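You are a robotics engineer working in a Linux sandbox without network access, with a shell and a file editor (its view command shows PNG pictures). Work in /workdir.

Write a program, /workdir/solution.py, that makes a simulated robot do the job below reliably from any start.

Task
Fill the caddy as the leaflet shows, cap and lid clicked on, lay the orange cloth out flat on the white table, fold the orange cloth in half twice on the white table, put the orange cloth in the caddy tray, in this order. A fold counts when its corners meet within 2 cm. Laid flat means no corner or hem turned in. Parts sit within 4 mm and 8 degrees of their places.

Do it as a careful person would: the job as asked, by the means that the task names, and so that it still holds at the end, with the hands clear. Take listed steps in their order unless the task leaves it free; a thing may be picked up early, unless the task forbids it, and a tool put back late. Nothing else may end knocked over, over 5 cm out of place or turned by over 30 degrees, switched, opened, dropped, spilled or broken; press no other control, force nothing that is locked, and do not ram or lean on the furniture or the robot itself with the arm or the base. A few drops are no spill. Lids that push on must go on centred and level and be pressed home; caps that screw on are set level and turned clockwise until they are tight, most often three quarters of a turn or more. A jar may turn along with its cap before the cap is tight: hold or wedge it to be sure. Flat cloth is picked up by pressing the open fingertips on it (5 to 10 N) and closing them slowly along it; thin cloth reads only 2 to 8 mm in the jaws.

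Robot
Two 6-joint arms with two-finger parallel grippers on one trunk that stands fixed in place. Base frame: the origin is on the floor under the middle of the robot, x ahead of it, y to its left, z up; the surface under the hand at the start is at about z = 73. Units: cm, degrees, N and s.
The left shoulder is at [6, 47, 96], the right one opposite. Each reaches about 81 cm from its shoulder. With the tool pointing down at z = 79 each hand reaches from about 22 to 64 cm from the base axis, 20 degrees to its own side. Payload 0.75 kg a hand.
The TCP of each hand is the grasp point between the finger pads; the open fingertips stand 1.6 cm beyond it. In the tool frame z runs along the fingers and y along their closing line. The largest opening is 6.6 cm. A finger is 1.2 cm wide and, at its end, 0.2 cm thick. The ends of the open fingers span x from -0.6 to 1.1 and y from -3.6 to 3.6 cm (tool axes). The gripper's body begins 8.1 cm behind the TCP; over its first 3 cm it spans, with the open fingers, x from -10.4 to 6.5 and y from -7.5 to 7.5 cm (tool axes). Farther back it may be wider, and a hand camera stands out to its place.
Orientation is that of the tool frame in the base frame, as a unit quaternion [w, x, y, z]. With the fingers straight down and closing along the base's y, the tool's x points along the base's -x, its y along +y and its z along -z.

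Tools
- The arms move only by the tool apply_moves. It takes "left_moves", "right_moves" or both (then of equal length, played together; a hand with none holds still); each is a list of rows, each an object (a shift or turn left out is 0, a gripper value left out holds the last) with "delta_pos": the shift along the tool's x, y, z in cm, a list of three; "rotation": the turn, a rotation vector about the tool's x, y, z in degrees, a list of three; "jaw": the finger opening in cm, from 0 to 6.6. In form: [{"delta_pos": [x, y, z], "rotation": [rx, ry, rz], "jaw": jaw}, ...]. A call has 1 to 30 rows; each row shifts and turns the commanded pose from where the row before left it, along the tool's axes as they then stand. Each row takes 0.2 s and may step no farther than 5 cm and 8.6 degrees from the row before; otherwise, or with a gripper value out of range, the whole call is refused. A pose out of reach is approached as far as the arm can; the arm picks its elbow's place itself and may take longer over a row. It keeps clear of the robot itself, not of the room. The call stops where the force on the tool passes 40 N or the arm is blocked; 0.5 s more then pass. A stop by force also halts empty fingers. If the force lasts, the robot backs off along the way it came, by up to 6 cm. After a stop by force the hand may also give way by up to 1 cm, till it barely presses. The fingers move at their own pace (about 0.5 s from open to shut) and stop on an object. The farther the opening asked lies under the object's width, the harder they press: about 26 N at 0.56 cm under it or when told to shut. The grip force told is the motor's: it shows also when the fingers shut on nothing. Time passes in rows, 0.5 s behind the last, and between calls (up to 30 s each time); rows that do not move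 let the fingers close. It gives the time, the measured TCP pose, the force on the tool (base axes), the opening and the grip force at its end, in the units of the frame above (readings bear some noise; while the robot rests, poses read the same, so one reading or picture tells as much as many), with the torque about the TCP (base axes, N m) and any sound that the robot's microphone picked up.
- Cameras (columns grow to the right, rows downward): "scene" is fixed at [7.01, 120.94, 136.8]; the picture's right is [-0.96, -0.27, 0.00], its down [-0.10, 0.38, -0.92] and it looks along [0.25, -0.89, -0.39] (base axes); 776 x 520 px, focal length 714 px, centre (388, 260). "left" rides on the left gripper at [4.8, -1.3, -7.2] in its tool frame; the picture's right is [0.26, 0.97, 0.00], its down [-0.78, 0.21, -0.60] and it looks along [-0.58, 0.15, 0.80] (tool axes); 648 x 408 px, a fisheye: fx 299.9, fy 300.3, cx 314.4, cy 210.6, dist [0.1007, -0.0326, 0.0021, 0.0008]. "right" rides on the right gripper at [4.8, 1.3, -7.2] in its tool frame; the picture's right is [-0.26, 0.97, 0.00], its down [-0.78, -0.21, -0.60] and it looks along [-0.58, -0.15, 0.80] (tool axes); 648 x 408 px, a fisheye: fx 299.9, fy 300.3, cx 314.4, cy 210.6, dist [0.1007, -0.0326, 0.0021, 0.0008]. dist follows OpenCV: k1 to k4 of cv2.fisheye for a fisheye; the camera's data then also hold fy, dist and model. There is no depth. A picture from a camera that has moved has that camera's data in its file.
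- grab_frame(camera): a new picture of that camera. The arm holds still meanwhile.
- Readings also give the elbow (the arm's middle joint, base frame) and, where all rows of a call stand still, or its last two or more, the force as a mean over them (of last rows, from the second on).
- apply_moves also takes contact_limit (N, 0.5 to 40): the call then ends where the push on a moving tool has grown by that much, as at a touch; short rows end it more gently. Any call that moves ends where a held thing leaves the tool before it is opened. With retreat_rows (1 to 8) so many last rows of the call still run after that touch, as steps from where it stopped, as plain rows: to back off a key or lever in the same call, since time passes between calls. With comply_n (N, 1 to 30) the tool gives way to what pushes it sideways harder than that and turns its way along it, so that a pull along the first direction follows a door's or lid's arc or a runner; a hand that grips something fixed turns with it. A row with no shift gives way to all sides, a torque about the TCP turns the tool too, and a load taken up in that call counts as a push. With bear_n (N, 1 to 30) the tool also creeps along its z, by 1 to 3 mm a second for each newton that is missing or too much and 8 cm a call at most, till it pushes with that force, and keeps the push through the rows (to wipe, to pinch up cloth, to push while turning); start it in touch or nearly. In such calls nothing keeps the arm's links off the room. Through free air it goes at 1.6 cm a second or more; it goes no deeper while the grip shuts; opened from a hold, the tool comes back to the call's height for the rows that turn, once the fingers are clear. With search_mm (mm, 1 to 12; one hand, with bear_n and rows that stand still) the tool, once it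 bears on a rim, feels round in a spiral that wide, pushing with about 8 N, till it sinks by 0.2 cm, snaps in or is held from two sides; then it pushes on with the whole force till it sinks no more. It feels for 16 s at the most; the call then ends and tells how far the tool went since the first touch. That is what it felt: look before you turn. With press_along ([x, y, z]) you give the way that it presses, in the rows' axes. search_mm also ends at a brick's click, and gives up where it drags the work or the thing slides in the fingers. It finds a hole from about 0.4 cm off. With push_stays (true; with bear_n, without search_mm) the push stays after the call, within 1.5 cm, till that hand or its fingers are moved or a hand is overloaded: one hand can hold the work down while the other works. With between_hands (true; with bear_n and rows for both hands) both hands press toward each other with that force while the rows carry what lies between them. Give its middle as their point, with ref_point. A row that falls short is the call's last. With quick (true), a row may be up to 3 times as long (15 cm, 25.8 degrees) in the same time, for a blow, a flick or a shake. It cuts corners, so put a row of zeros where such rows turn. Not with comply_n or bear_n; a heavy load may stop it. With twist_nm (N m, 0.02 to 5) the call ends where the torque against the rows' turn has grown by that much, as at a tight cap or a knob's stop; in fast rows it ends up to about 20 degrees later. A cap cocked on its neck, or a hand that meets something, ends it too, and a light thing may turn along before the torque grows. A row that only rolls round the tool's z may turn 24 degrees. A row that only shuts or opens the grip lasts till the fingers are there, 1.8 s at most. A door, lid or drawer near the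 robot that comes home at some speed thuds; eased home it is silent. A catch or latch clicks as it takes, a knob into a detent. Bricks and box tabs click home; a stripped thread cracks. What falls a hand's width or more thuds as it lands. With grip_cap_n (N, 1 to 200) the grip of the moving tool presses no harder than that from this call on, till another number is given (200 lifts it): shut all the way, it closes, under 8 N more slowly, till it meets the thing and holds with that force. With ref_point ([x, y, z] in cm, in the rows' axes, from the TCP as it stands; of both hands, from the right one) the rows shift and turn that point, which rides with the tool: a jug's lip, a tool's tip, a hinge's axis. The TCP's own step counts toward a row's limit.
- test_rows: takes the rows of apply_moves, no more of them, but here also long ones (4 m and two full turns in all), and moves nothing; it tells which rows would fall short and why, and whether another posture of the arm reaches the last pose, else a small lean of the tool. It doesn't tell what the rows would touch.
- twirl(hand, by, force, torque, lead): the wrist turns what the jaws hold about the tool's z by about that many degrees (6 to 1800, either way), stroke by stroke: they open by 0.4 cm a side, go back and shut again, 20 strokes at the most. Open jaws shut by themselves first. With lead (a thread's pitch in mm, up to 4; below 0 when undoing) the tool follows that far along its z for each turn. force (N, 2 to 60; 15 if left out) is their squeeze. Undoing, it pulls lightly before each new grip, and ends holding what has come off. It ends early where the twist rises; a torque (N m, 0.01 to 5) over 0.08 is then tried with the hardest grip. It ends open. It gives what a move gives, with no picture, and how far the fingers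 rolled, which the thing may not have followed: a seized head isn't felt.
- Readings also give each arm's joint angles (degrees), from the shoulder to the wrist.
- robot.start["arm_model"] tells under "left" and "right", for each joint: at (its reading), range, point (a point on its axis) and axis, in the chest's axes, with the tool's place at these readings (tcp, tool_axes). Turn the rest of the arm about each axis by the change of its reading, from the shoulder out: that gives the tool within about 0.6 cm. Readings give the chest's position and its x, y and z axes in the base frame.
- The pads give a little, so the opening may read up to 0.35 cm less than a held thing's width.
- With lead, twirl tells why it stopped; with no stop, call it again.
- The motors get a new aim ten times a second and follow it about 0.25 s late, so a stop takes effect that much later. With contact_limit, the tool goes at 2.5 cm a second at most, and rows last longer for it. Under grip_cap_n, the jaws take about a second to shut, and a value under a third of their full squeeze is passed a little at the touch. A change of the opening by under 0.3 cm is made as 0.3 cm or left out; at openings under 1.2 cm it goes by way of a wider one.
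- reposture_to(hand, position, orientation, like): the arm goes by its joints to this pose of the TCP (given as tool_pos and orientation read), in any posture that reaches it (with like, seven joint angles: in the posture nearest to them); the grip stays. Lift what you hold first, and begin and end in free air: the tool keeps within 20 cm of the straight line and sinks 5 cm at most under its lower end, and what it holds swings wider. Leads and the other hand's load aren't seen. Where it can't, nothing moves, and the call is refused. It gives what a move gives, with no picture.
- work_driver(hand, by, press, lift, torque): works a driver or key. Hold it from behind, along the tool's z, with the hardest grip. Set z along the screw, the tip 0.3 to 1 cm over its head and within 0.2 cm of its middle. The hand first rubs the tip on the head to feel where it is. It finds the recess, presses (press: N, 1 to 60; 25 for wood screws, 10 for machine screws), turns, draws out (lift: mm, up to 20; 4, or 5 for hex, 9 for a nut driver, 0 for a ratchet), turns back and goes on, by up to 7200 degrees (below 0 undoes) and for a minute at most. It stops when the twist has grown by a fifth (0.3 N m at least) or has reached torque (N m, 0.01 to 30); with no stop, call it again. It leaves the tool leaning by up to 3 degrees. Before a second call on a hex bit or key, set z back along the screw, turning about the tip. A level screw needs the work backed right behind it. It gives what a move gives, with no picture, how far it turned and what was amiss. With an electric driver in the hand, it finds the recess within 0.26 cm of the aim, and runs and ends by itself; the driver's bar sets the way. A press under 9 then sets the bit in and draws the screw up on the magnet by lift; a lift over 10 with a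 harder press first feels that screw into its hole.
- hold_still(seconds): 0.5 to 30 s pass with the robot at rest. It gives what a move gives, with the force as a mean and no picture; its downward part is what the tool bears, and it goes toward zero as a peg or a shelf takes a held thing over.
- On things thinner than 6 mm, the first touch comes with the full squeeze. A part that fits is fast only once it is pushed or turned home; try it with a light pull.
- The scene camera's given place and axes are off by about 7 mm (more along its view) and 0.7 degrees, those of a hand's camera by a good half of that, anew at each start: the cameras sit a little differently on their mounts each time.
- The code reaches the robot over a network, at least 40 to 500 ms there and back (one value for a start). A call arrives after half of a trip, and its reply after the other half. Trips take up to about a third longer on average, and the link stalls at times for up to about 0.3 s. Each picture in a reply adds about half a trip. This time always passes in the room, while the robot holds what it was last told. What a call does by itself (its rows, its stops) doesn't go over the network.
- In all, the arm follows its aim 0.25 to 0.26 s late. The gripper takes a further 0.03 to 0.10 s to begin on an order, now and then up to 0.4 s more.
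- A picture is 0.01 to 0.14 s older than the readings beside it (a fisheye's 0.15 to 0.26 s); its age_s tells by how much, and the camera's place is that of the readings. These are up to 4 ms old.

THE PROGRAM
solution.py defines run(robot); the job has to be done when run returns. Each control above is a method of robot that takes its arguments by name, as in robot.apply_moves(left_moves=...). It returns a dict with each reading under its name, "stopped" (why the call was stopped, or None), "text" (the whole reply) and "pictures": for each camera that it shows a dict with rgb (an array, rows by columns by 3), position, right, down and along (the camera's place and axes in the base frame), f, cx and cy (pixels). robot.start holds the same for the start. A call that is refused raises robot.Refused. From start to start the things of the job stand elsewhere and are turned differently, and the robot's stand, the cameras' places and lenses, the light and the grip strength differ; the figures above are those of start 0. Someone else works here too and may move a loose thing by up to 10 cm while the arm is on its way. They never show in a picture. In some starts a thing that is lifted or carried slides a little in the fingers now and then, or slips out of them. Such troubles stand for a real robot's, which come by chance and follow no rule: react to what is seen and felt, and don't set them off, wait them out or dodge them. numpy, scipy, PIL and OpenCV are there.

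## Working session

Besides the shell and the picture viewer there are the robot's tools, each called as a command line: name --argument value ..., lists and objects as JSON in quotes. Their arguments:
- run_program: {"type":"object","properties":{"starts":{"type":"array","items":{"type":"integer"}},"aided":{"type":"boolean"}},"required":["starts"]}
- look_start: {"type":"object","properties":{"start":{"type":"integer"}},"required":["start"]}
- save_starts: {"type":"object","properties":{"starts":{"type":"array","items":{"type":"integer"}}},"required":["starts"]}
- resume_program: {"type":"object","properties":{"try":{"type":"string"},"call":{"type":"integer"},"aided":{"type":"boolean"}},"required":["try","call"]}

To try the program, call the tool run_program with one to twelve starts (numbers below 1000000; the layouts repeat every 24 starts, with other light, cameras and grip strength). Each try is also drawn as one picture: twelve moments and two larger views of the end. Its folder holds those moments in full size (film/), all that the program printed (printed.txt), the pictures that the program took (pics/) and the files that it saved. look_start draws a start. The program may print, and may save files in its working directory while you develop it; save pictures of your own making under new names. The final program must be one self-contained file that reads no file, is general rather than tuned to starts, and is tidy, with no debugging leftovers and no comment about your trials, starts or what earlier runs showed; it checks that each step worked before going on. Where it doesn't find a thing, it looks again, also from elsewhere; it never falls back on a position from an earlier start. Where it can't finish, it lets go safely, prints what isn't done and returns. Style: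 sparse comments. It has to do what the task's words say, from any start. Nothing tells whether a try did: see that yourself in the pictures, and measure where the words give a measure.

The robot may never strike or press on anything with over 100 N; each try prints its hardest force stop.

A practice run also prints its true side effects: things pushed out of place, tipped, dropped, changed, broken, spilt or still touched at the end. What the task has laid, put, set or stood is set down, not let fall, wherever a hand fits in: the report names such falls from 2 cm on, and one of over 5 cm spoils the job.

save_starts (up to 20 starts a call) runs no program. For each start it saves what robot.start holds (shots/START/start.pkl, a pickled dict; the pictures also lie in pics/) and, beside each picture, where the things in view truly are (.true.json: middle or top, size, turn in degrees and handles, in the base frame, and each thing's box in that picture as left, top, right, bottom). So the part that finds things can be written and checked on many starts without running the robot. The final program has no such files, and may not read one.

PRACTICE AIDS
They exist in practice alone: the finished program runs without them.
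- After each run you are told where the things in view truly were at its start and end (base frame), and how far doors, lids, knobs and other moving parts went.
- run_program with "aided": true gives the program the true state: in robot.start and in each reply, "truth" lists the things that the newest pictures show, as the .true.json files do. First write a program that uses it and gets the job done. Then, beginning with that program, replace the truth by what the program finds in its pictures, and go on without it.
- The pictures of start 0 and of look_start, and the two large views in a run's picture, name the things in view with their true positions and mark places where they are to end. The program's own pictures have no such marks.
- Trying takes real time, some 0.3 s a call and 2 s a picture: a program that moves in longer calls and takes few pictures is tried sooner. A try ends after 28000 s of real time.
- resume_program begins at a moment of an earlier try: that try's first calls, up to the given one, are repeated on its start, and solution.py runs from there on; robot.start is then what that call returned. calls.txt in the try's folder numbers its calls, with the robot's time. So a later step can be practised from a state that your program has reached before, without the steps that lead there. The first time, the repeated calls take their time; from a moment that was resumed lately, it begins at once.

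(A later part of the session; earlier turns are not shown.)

run_program --starts '[3,4,6,8,9,10,13,17,21,36]' --aided true

```text
start 3: the program ran to its end; ended at 374 s after 189 calls; force stops 0; side effects: none; picture: runs/030_start3/film.png
truly, at the start (base frame, cm): screen spray middle [38.6, -0.6, 77.8], turned -166.0 degrees; dust brush middle [35.6, -30.5, 79.1], turned -90.0 degrees; putty tin middle [36.0, -37.6, 74.8], turned -133.0 degrees; spray cap middle [44.0, -13.2, 74.5], turned -169.0 degrees; putty lid middle [34.1, -23.5, 73.6], turned 7.0 degrees; orange cloth middle [55.2, -5.3, 75.1], its own corners [[46.6, -1.1, 73.1], [49.5, -5.8, 73.1], [62.3, -12.0, 73.1], [53.9, 0.9, 73.1]], 22% lying open; white table top [61.8, 23.0, 73.0], turned -90.0 degrees; caddy tray top [50.3, -30.0, 73.6], turned -90.0 degrees; brush stand middle [35.6, -30.5, 74.2], turned -90.0 degrees; cleaning caddy middle [53.2, -30.0, 74.8], turned -90.0 degrees
truly, at the end (base frame, cm): screen spray middle [62.6, -24.0, 78.4], turned -158.0 degrees; dust brush middle [62.6, -30.1, 79.1], turned -67.0 degrees; putty tin middle [62.7, -35.8, 75.4], turned -154.0 degrees; spray cap middle [62.6, -24.0, 82.3], turned -171.0 degrees; putty lid middle [62.7, -35.8, 77.1], turned 82.0 degrees; orange cloth middle [55.2, -5.3, 75.1], its own corners [[46.6, -1.1, 73.1], [49.5, -5.8, 73.1], [62.3, -12.0, 73.1], [53.9, 0.9, 73.1]], 22% lying open; white table top [61.8, 23.0, 73.0], turned -90.0 degrees; caddy tray top [50.4, -30.1, 73.6], turned -90.0 degrees; brush stand middle [35.5, -30.5, 74.2], turned -90.0 degrees; green t-shirt middle [55.2, 44.1, 76.5], its own corners (two of the hem, then the upper outer ends) [[57.6, 38.1, 73.1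], [52.9, 43.2, 73.1], [56.2, 54.9, 73.1], [59.1, 46.6, 73.1]], the middle of its top edge [57.4, 45.7, 80.7], 17% lying open; cleaning caddy middle [53.3, -30.1, 74.8], turned -90.0 degrees; folded green t-shirt middle [48.3, 76.2, 76.1], turned -89.0 degrees

start 4: the program ran to its end; ended at 54 s after 32 calls; force stops 0; side effects: none; picture: runs/030_start4/film.png
truly, at the start (base frame, cm): screen spray middle [33.1, -2.9, 77.8], turned 67.0 degrees; dust brush middle [31.0, -20.8, 79.1], turned -72.0 degrees; putty tin middle [29.4, -28.5, 74.8], turned -75.0 degrees; spray cap middle [38.6, 3.6, 74.5], turned 68.0 degrees; putty lid middle [30.3, -11.4, 73.6], turned 38.0 degrees; orange cloth middle [48.9, 9.7, 74.8], its own corners [[38.5, 13.6, 73.6], [43.1, 8.2, 73.1], [56.1, 2.9, 73.1], [51.9, 17.5, 74.5]], 26% lying open; white table top [56.8, 33.0, 73.0], turned -90.0 degrees; caddy tray top [45.3, -20.0, 73.6], turned -90.0 degrees; brush stand middle [31.0, -20.8, 74.2], turned -72.0 degrees; cleaning caddy middle [48.2, -20.0, 74.8], turned -90.0 degrees; leaflet middle [74.0, -4.1, 86.3], turned -90.0 degrees
truly, at the end (base frame, cm): screen spray middle [33.1, -2.9, 77.8], turned 67.0 degrees; dust brush middle [31.0, -20.8, 79.1], turned -72.0 degrees; putty tin middle [43.6, -22.4, 75.8], turned 131.0 degrees; spray cap middle [38.6, 3.6, 74.5], turned 68.0 degrees; putty lid middle [30.3, -11.4, 73.6], turned 38.0 degrees; orange cloth middle [48.9, 9.7, 74.8], its own corners [[38.5, 13.6, 73.6], [43.1, 8.2, 73.1], [56.1, 2.9, 73.1], [51.9, 17.5, 74.5]], 26% lying open; white table top [56.8, 33.0, 73.0], turned -90.0 degrees; caddy tray top [45.3, -20.0, 73.6], turned -90.0 degrees; brush stand middle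 [31.0, -20.8, 74.2], turned -72.0 degrees; cleaning caddy middle [48.2, -20.0, 74.8], turned -90.0 degrees

start 6: the program ran to its end; ended at 271 s after 152 calls; force stops 0; side effects: none; picture: runs/030_start6/film.png
truly, at the start (base frame, cm): screen spray middle [28.8, -17.0, 77.8], turned 172.0 degrees; dust brush middle [29.1, -22.9, 79.1], turned -82.0 degrees; putty tin middle [29.1, -32.0, 74.8], turned 83.0 degrees; spray cap middle [33.1, -10.8, 74.5], turned 29.0 degrees; putty lid middle [36.8, 14.5, 73.6], turned -83.0 degrees; orange cloth middle [51.2, -1.9, 74.9], its own corners [[42.6, 4.0, 73.3], [43.2, -2.3, 73.1], [57.1, -11.4, 73.1], [52.9, 3.9, 73.6]], 23% lying open; white table top [56.8, 28.0, 73.0], turned -90.0 degrees; caddy tray top [45.3, -25.0, 73.6], turned -90.0 degrees; cleaning caddy middle [48.2, -25.0, 74.8], turned -90.0 degrees; brush stand middle [29.1, -22.9, 74.2], turned -82.0 degrees; leaflet middle [75.9, -13.9, 86.3], turned -86.0 degrees
truly, at the end (base frame, cm): screen spray middle [57.6, -19.0, 78.4], turned 177.0 degrees; dust brush middle [57.7, -25.0, 79.1], turned -82.0 degrees; putty tin middle [57.8, -30.8, 75.4], turned -37.0 degrees; spray cap middle [57.6, -19.0, 82.3], turned 18.0 degrees; putty lid middle [57.8, -30.8, 77.1], turned -112.0 degrees; orange cloth middle [51.2, -1.9, 74.9], its own corners [[42.6, 4.0, 73.3], [43.2, -2.3, 73.1], [57.1, -11.4, 73.1], [52.9, 3.9, 73.6]], 23% lying open; white table top [56.8, 28.0, 73.0], turned -90.0 degrees; caddy tray top [45.4, -25.0, 73.6], turned -90.0 degrees; green t-shirt middle [50.2, 49.1, 76.5], its own corners (two of the hem, then the upper outer ends) [[52.6, 43.1, 73.1], [47.9, 48.2, 73.1], [51.2, 59.9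, 73.1], [54.1, 51.6, 73.1]], the middle of its top edge [52.4, 50.7, 80.7], 17% lying open; brush stand middle [29.2, -23.0, 74.2], turned -83.0 degrees; cleaning caddy middle [48.3, -25.0, 74.8], turned -90.0 degrees

start 8: the program ran to its end; ended at 205 s after 122 calls; force stops 0; side effects: none; picture: runs/030_start8/film.png
truly, at the start (base frame, cm): screen spray middle [36.0, -15.1, 77.8], turned -90.0 degrees; dust brush middle [31.0, -26.5, 79.1], turned -110.0 degrees; putty tin middle [29.6, -39.0, 74.8], turned 111.0 degrees; spray cap middle [37.9, -7.1, 74.5], turned 15.0 degrees; putty lid middle [38.1, 3.7, 73.6], turned 43.0 degrees; orange cloth middle [56.6, -7.7, 75.1], its own corners [[50.1, -0.4, 74.7], [52.1, -8.1, 73.1], [61.4, -16.4, 73.1], [57.6, -4.0, 73.0]], 21% lying open; white table top [56.8, 23.0, 73.0], turned -90.0 degrees; caddy tray top [45.3, -30.0, 73.6], turned -90.0 degrees; brush stand middle [31.0, -26.5, 74.2], turned -110.0 degrees; cleaning caddy middle [48.2, -30.0, 74.8], turned -90.0 degrees; leaflet middle [74.5, -11.1, 86.3], turned -84.0 degrees
truly, at the end (base frame, cm): screen spray middle [57.9, -23.9, 78.4], turned -83.0 degrees; dust brush middle [47.9, -25.3, 74.4], turned 135.0 degrees; putty tin middle [58.1, -35.7, 75.4], turned -129.0 degrees; spray cap middle [57.9, -23.9, 82.3], turned 15.0 degrees; putty lid middle [58.1, -35.7, 77.1], turned -45.0 degrees; orange cloth middle [56.6, -7.7, 75.1], its own corners [[50.1, -0.4, 74.7], [52.1, -8.1, 73.1], [61.4, -16.4, 73.1], [57.6, -4.0, 73.0]], 21% lying open; white table top [56.8, 23.0, 73.0], turned -90.0 degrees; caddy tray top [45.7, -30.0, 73.6], turned -89.0 degrees; green t-shirt middle [50.2, 44.1, 76.5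], its own corners (two of the hem, then the upper outer ends) [[52.6, 38.1, 73.1], [47.9, 43.2, 73.1], [51.2, 54.9, 73.1], [54.1, 46.6, 73.1]], the middle of its top edge [52.4, 45.7, 80.7], 17% lying open; brush stand middle [31.0, -26.5, 74.2], turned -110.0 degrees; cleaning caddy middle [48.6, -30.0, 74.8], turned -89.0 degrees

start 9: the program ran to its end; ended at 270 s after 138 calls; force stops 0; side effects: none; picture: runs/030_start9/film.png
truly, at the start (base frame, cm): screen spray middle [31.4, -27.0, 77.8], turned -32.0 degrees; dust brush middle [28.9, -36.9, 79.1], turned -80.0 degrees; putty tin middle [30.3, -44.1, 74.8], turned -168.0 degrees; spray cap middle [33.3, 2.5, 74.5], turned -54.0 degrees; putty lid middle [35.8, -19.7, 73.6], turned -5.0 degrees; orange cloth middle [53.0, -12.6, 75.1], its own corners [[47.0, -4.6, 73.4], [48.3, -11.4, 73.1], [56.7, -22.2, 73.1], [53.6, -8.9, 73.1]], 20% lying open; white table top [56.8, 18.0, 73.0], turned -90.0 degrees; caddy tray top [45.3, -35.0, 73.6], turned -90.0 degrees; brush stand middle [28.9, -36.9, 74.2], turned -80.0 degrees; cleaning caddy middle [48.2, -35.0, 74.8], turned -90.0 degrees; green t-shirt middle [50.2, 39.1, 76.5], its own corners (two of the hem, then the upper outer ends) [[52.6, 33.1, 73.1], [47.9, 38.2, 73.1], [51.2, 49.9, 73.1], [54.1, 41.6, 73.1]], the middle of its top edge [52.4, 40.7, 80.7], 17% lying open
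truly, at the end (base frame, cm): screen spray middle [57.7, -29.0, 78.4], turned -6.0 degrees; dust brush middle [57.7, -35.0, 79.1], turned 32.0 degrees; putty tin middle [57.8, -40.8, 75.4], turned 74.0 degrees; spray cap middle [57.7, -29.0, 82.3], turned -64.0 degrees; putty lid middle [57.8, -40.8, 77.1], turned -99.0 degrees; orange cloth middle [53.0, -12.6, 75.1], its own corners [[47.0, -4.6, 73.4], [48.3, -11.4, 73.1], [56.7, -22.2, 73.1], [53.6, -8.9, 73.1]], 20% lying open; white table top [56.8, 18.0, 73.0], turned -90.0 degrees; caddy tray top [45.4, -35.0, 73.6], turned -90.0 degrees; brush stand middle [28.8, -37.0, 74.2], turned -79.0 degrees; green t-shirt middle [50.2, 39.1, 76.5], its own corners (two of the hem, then the upper outer ends) [[52.6, 33.1, 73.1], [47.9, 38.2, 73.1], [51.2, 49.9, 73.1], [54.1, 41.6, 73.1]], the middle of its top edge [52.4, 40.7, 80.7], 17% lying open; cleaning caddy middle [48.3, -35.0, 74.8], turned -90.0 degrees

start 10: the program ran to its end; ended at 225 s after 123 calls; force stops 0; side effects: none; picture: runs/030_start10/film.png
truly, at the start (base frame, cm): screen spray middle [32.1, -5.5, 77.8], turned 2.0 degrees; dust brush middle [28.6, -35.0, 79.1], turned -97.0 degrees; putty tin middle [28.1, -42.3, 74.8], turned -37.0 degrees; spray cap middle [38.2, -20.4, 74.5], turned 20.0 degrees; putty lid middle [36.5, -12.0, 73.6], turned -177.0 degrees; orange cloth middle [51.2, -9.7, 74.7], its own corners [[43.0, -3.5, 73.6], [45.2, -10.5, 73.0], [55.0, -19.3, 73.1], [52.6, -4.0, 73.6]], 23% lying open; white table top [56.8, 18.0, 73.0], turned -90.0 degrees; caddy tray top [45.3, -35.0, 73.6], turned -90.0 degrees; cleaning caddy middle [48.2, -35.0, 74.8], turned -90.0 degrees; brush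 stand middle [28.6, -35.0, 74.2], turned -97.0 degrees
truly, at the end (base frame, cm): screen spray middle [57.7, -29.0, 78.4], turned 6.0 degrees; dust brush middle [57.7, -35.0, 79.1], turned -38.0 degrees; putty tin middle [57.8, -40.8, 75.4], turned -147.0 degrees; spray cap middle [57.7, -29.0, 82.3], turned 10.0 degrees; putty lid middle [57.8, -40.8, 77.1], turned 127.0 degrees; orange cloth middle [51.2, -9.7, 74.7], its own corners [[43.0, -3.5, 73.6], [45.2, -10.5, 73.0], [55.0, -19.3, 73.1], [52.6, -4.0, 73.6]], 23% lying open; white table top [56.8, 18.0, 73.0], turned -90.0 degrees; caddy tray top [45.4, -34.9, 73.6], turned -90.0 degrees; brush stand middle [28.9, -34.7, 74.2], turned -97.0 degrees; green t-shirt middle [50.2, 39.1, 76.5], its own corners (two of the hem, then the upper outer ends) [[52.6, 33.1, 73.1], [47.9, 38.2, 73.1], [51.2, 49.9, 73.1], [54.1, 41.6, 73.1]], the middle of its top edge [52.4, 40.7, 80.7], 17% lying open; cleaning caddy middle [48.3, -34.9, 74.8], turned -90.0 degrees

start 13: the program ran to its end; ended at 280 s after 152 calls; force stops 0; side effects: none; picture: runs/030_start13/film.png
truly, at the start (base frame, cm): screen spray middle [33.5, 15.2, 77.8], turned 95.0 degrees; dust brush middle [30.8, -24.8, 79.1], turned -82.0 degrees; putty tin middle [28.0, -32.8, 74.8], turned 44.0 degrees; spray cap middle [33.2, -6.1, 74.5], turned 161.0 degrees; putty lid middle [31.3, 2.9, 73.6], turned 110.0 degrees; orange cloth middle [49.4, -0.2, 74.4], its own corners [[39.1, 4.4, 73.4], [43.7, 0.2, 73.1], [54.9, -9.3, 73.1], [52.8, 4.6, 74.3]], 30% lying open; white table top [56.8, 28.0, 73.0], turned -90.0 degrees; caddy tray top [45.3, -25.0, 73.6], turned -90.0 degrees; brush stand middle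 [30.8, -24.8, 74.2], turned -82.0 degrees; cleaning caddy middle [48.2, -25.0, 74.8], turned -90.0 degrees
truly, at the end (base frame, cm): screen spray middle [57.6, -19.0, 78.4], turned 9.0 degrees; dust brush middle [57.5, -25.0, 79.1], turned -84.0 degrees; putty tin middle [57.5, -30.7, 75.4], turned -61.0 degrees; spray cap middle [57.6, -19.0, 82.3], turned 163.0 degrees; putty lid middle [57.5, -30.7, 77.1], turned 93.0 degrees; orange cloth middle [49.4, -0.2, 74.4], its own corners [[39.1, 4.4, 73.4], [43.7, 0.2, 73.1], [54.9, -9.3, 73.1], [52.8, 4.6, 74.3]], 30% lying open; white table top [56.8, 28.0, 73.0], turned -90.0 degrees; caddy tray top [45.2, -24.9, 73.6], turned -91.0 degrees; green t-shirt middle [50.2, 49.1, 76.5], its own corners (two of the hem, then the upper outer ends) [[52.6, 43.1, 73.1], [47.9, 48.2, 73.1], [51.2, 59.9, 73.1], [54.1, 51.6, 73.1]], the middle of its top edge [52.4, 50.7, 80.7], 17% lying open; brush stand middle [30.8, -24.8, 74.2], turned -82.0 degrees; cleaning caddy middle [48.1, -24.9, 74.8], turned -91.0 degrees

start 17: the program ran to its end; ended at 212 s after 117 calls; force stops 0; side effects: none; picture: runs/030_start17/film.png
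truly, at the start (base frame, cm): screen spray middle [35.5, 5.0, 77.8], turned 71.0 degrees; dust brush middle [30.3, -19.3, 79.1], turned -77.0 degrees; putty tin middle [29.9, -28.9, 74.8], turned -161.0 degrees; spray cap middle [34.7, 15.0, 74.5], turned 107.0 degrees; putty lid middle [33.6, -2.0, 73.6], turned 162.0 degrees; orange cloth middle [51.4, 8.1, 74.5], its own corners [[43.4, 16.3, 73.6], [45.6, 10.0, 73.0], [54.4, -1.9, 73.1], [63.0, 13.5, 75.6]], 33% lying open; white table top [56.8, 33.0, 73.0], turned -90.0 degrees; caddy tray top [45.3, -20.0, 73.6], turned -90.0 degrees; brush stand middle [30.3, -19.3, 74.2], turned -77.0 degrees; cleaning caddy middle [48.2, -20.0, 74.8], turned -90.0 degrees; leaflet middle [76.3, -1.2, 86.3], turned -96.0 degrees
truly, at the end (base frame, cm): screen spray middle [57.7, -13.9, 78.4], turned 74.0 degrees; dust brush middle [57.7, -20.0, 79.1], turned -75.0 degrees; putty tin middle [57.7, -25.7, 75.4], turned 93.0 degrees; spray cap middle [57.7, -13.9, 82.3], turned 29.0 degrees; putty lid middle [57.7, -25.7, 77.1], turned 81.0 degrees; orange cloth middle [51.4, 8.1, 74.5], its own corners [[43.4, 16.3, 73.6], [45.6, 10.0, 73.0], [54.4, -1.9, 73.1], [63.0, 13.5, 75.6]], 33% lying open; white table top [56.8, 33.0, 73.0], turned -90.0 degrees; caddy tray top [45.4, -19.9, 73.6], turned -90.0 degrees; green t-shirt middle [50.2, 54.1, 76.5], its own corners (two of the hem, then the upper outer ends) [[52.6, 48.1, 73.1], [47.9, 53.2, 73.1], [51.2, 64.9, 73.1], [54.1, 56.6, 73.1]], the middle of its top edge [52.4, 55.7, 80.7], 17% lying open; brush stand middle [30.3, -19.4, 74.2], turned -77.0 degrees; cleaning caddy middle [48.3, -19.9, 74.8], turned -90.0 degrees

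start 21: the program ran to its end; ended at 264 s after 135 calls; force stops 0; side effects: care cap is still touched; picture: runs/030_start21/film.png
truly, at the start (base frame, cm): screen spray middle [34.6, -0.1, 77.8], turned -84.0 degrees; dust brush middle [33.3, -26.4, 79.1], turned -104.0 degrees; putty tin middle [34.8, -40.8, 74.8], turned -117.0 degrees; spray cap middle [32.5, -12.5, 74.5], turned 121.0 degrees; putty lid middle [43.0, -12.1, 73.6], turned 110.0 degrees; orange cloth middle [60.8, -4.2, 74.8], its own corners [[52.2, 2.0, 73.1], [57.0, -2.6, 73.1], [68.1, -11.3, 74.8], [60.5, 4.2, 73.1]], 22% lying open; white table top [61.8, 23.0, 73.0], turned -90.0 degrees; caddy tray top [50.3, -30.0, 73.6], turned -90.0 degrees; cleaning caddy middle [53.2, -30.0, 74.8], turned -90.0 degrees; brush stand middle [33.3, -26.4, 74.2], turned -104.0 degrees; leaflet middle [79.0, -15.5, 86.3], turned -86.0 degrees
truly, at the end (base frame, cm): screen spray middle [62.9, -23.9, 78.4], turned -159.0 degrees; dust brush middle [62.8, -30.0, 79.1], turned -90.0 degrees; putty tin middle [62.9, -35.7, 75.4], turned -40.0 degrees; spray cap middle [37.5, -29.4, 102.6], turned 99.0 degrees; putty lid middle [62.9, -35.7, 77.1], turned 34.0 degrees; orange cloth middle [60.8, -4.2, 74.8], its own corners [[52.2, 2.0, 73.1], [57.0, -2.6, 73.1], [68.1, -11.3, 74.8], [60.5, 4.2, 73.1]], 22% lying open; white table top [61.8, 23.0, 73.0], turned -90.0 degrees; caddy tray top [50.5, -29.9, 73.6], turned -90.0 degrees; brush stand middle [33.4, -26.5, 74.2], turned -104.0 degrees; green t-shirt middle [55.2, 44.1, 76.5], its own corners (two of the hem, then the upper outer ends) [[57.6, 38.1, 73.1], [52.9, 43.2, 73.1], [56.2, 54.9, 73.1], [59.1, 46.6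, 73.1]], the middle of its top edge [57.4, 45.7, 80.7], 17% lying open; cleaning caddy middle [53.4, -29.9, 74.8], turned -90.0 degrees

start 36: the program ran to its end; ended at 222 s after 117 calls; force stops 0; side effects: care spray is still touched; picture: runs/030_start36/film.png
truly, at the start (base frame, cm): screen spray middle [38.3, -9.0, 77.8], turned -18.0 degrees; dust brush middle [36.1, -21.4, 79.1], turned -97.0 degrees; putty tin middle [33.4, -35.0, 74.8], turned -95.0 degrees; spray cap middle [31.5, -5.2, 74.5], turned 30.0 degrees; putty lid middle [45.5, 15.8, 73.6], turned -120.0 degrees; orange cloth middle [57.5, 1.3, 74.6], its own corners [[47.2, 5.9, 73.7], [52.1, 1.4, 73.1], [64.2, -5.7, 73.1], [62.7, 6.2, 76.8]], 26% lying open; white table top [61.8, 28.0, 73.0], turned -90.0 degrees; caddy tray top [50.3, -25.0, 73.6], turned -90.0 degrees; brush stand middle [36.1, -21.4, 74.2], turned -97.0 degrees; cleaning caddy middle [53.2, -25.0, 74.8], turned -90.0 degrees
truly, at the end (base frame, cm): screen spray middle [38.1, -9.0, 81.1], turned -18.0 degrees; dust brush middle [62.8, -24.9, 79.1], turned -85.0 degrees; putty tin middle [62.9, -30.6, 75.4], turned -26.0 degrees; spray cap middle [31.5, -5.2, 74.5], turned 30.0 degrees; putty lid middle [62.9, -30.6, 77.1], turned -145.0 degrees; orange cloth middle [57.5, 1.3, 74.6], its own corners [[47.2, 5.9, 73.7], [52.1, 1.4, 73.1], [64.2, -5.7, 73.1], [62.7, 6.2, 76.8]], 26% lying open; white table top [61.8, 28.0, 73.0], turned -90.0 degrees; caddy tray top [50.6, -24.9, 73.6], turned -90.0 degrees; brush stand middle [36.0, -21.5, 74.2], turned -97.0 degrees; cleaning caddy middle [53.5, -24.9, 74.8], turned -90.0 degrees; green t-shirt middle [55.2, 49.1, 76.5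], its own corners (two of the hem, then the upper outer ends) [[57.6, 43.1, 73.1], [52.9, 48.2, 73.1], [56.2, 59.9, 73.1], [59.1, 51.6, 73.1]], the middle of its top edge [57.4, 50.7, 80.7], 17% lying open; leaflet middle [81.9, -8.4, 86.3], turned -93.0 degrees
```

```bash
cd /workdir && wc -l src/*.py exp/*.py && cat mk.sh
```

```text
    79 src/a_core.py
   135 src/b_view.py
   352 src/c_models.py
   276 src/d_arm.py
   123 src/e_cell.py
   111 src/f_sheet.py
   247 src/g_cloth.py
   174 src/h_fold.py
   299 src/i_fill.py
    29 exp/c1.py
    24 exp/c2.py
    58 exp/c3.py
    22 exp/c4.py
    32 exp/c5.py
    57 exp/clothlog.py
    83 exp/common.py
    17 exp/e1.py
    17 exp/e2.py
    26 exp/e3.py
    51 exp/f1.py
    43 exp/f2.py
    45 exp/f3.py
    51 exp/f4.py
    83 exp/f5.py
    65 exp/f6.py
   105 exp/f7.py
    14 exp/f8.py
    12 exp/p1.py
    14 exp/p2.py
    15 exp/res.py
    33 exp/scoop.py
  2692 total
#!/bin/bash
# usage: mk.sh file...  -> solution.py
cd /workdir; cat "$@" > solution.py; python3 -m py_compile solution.py && rm -rf __pycache__ && wc -l solution.py
```

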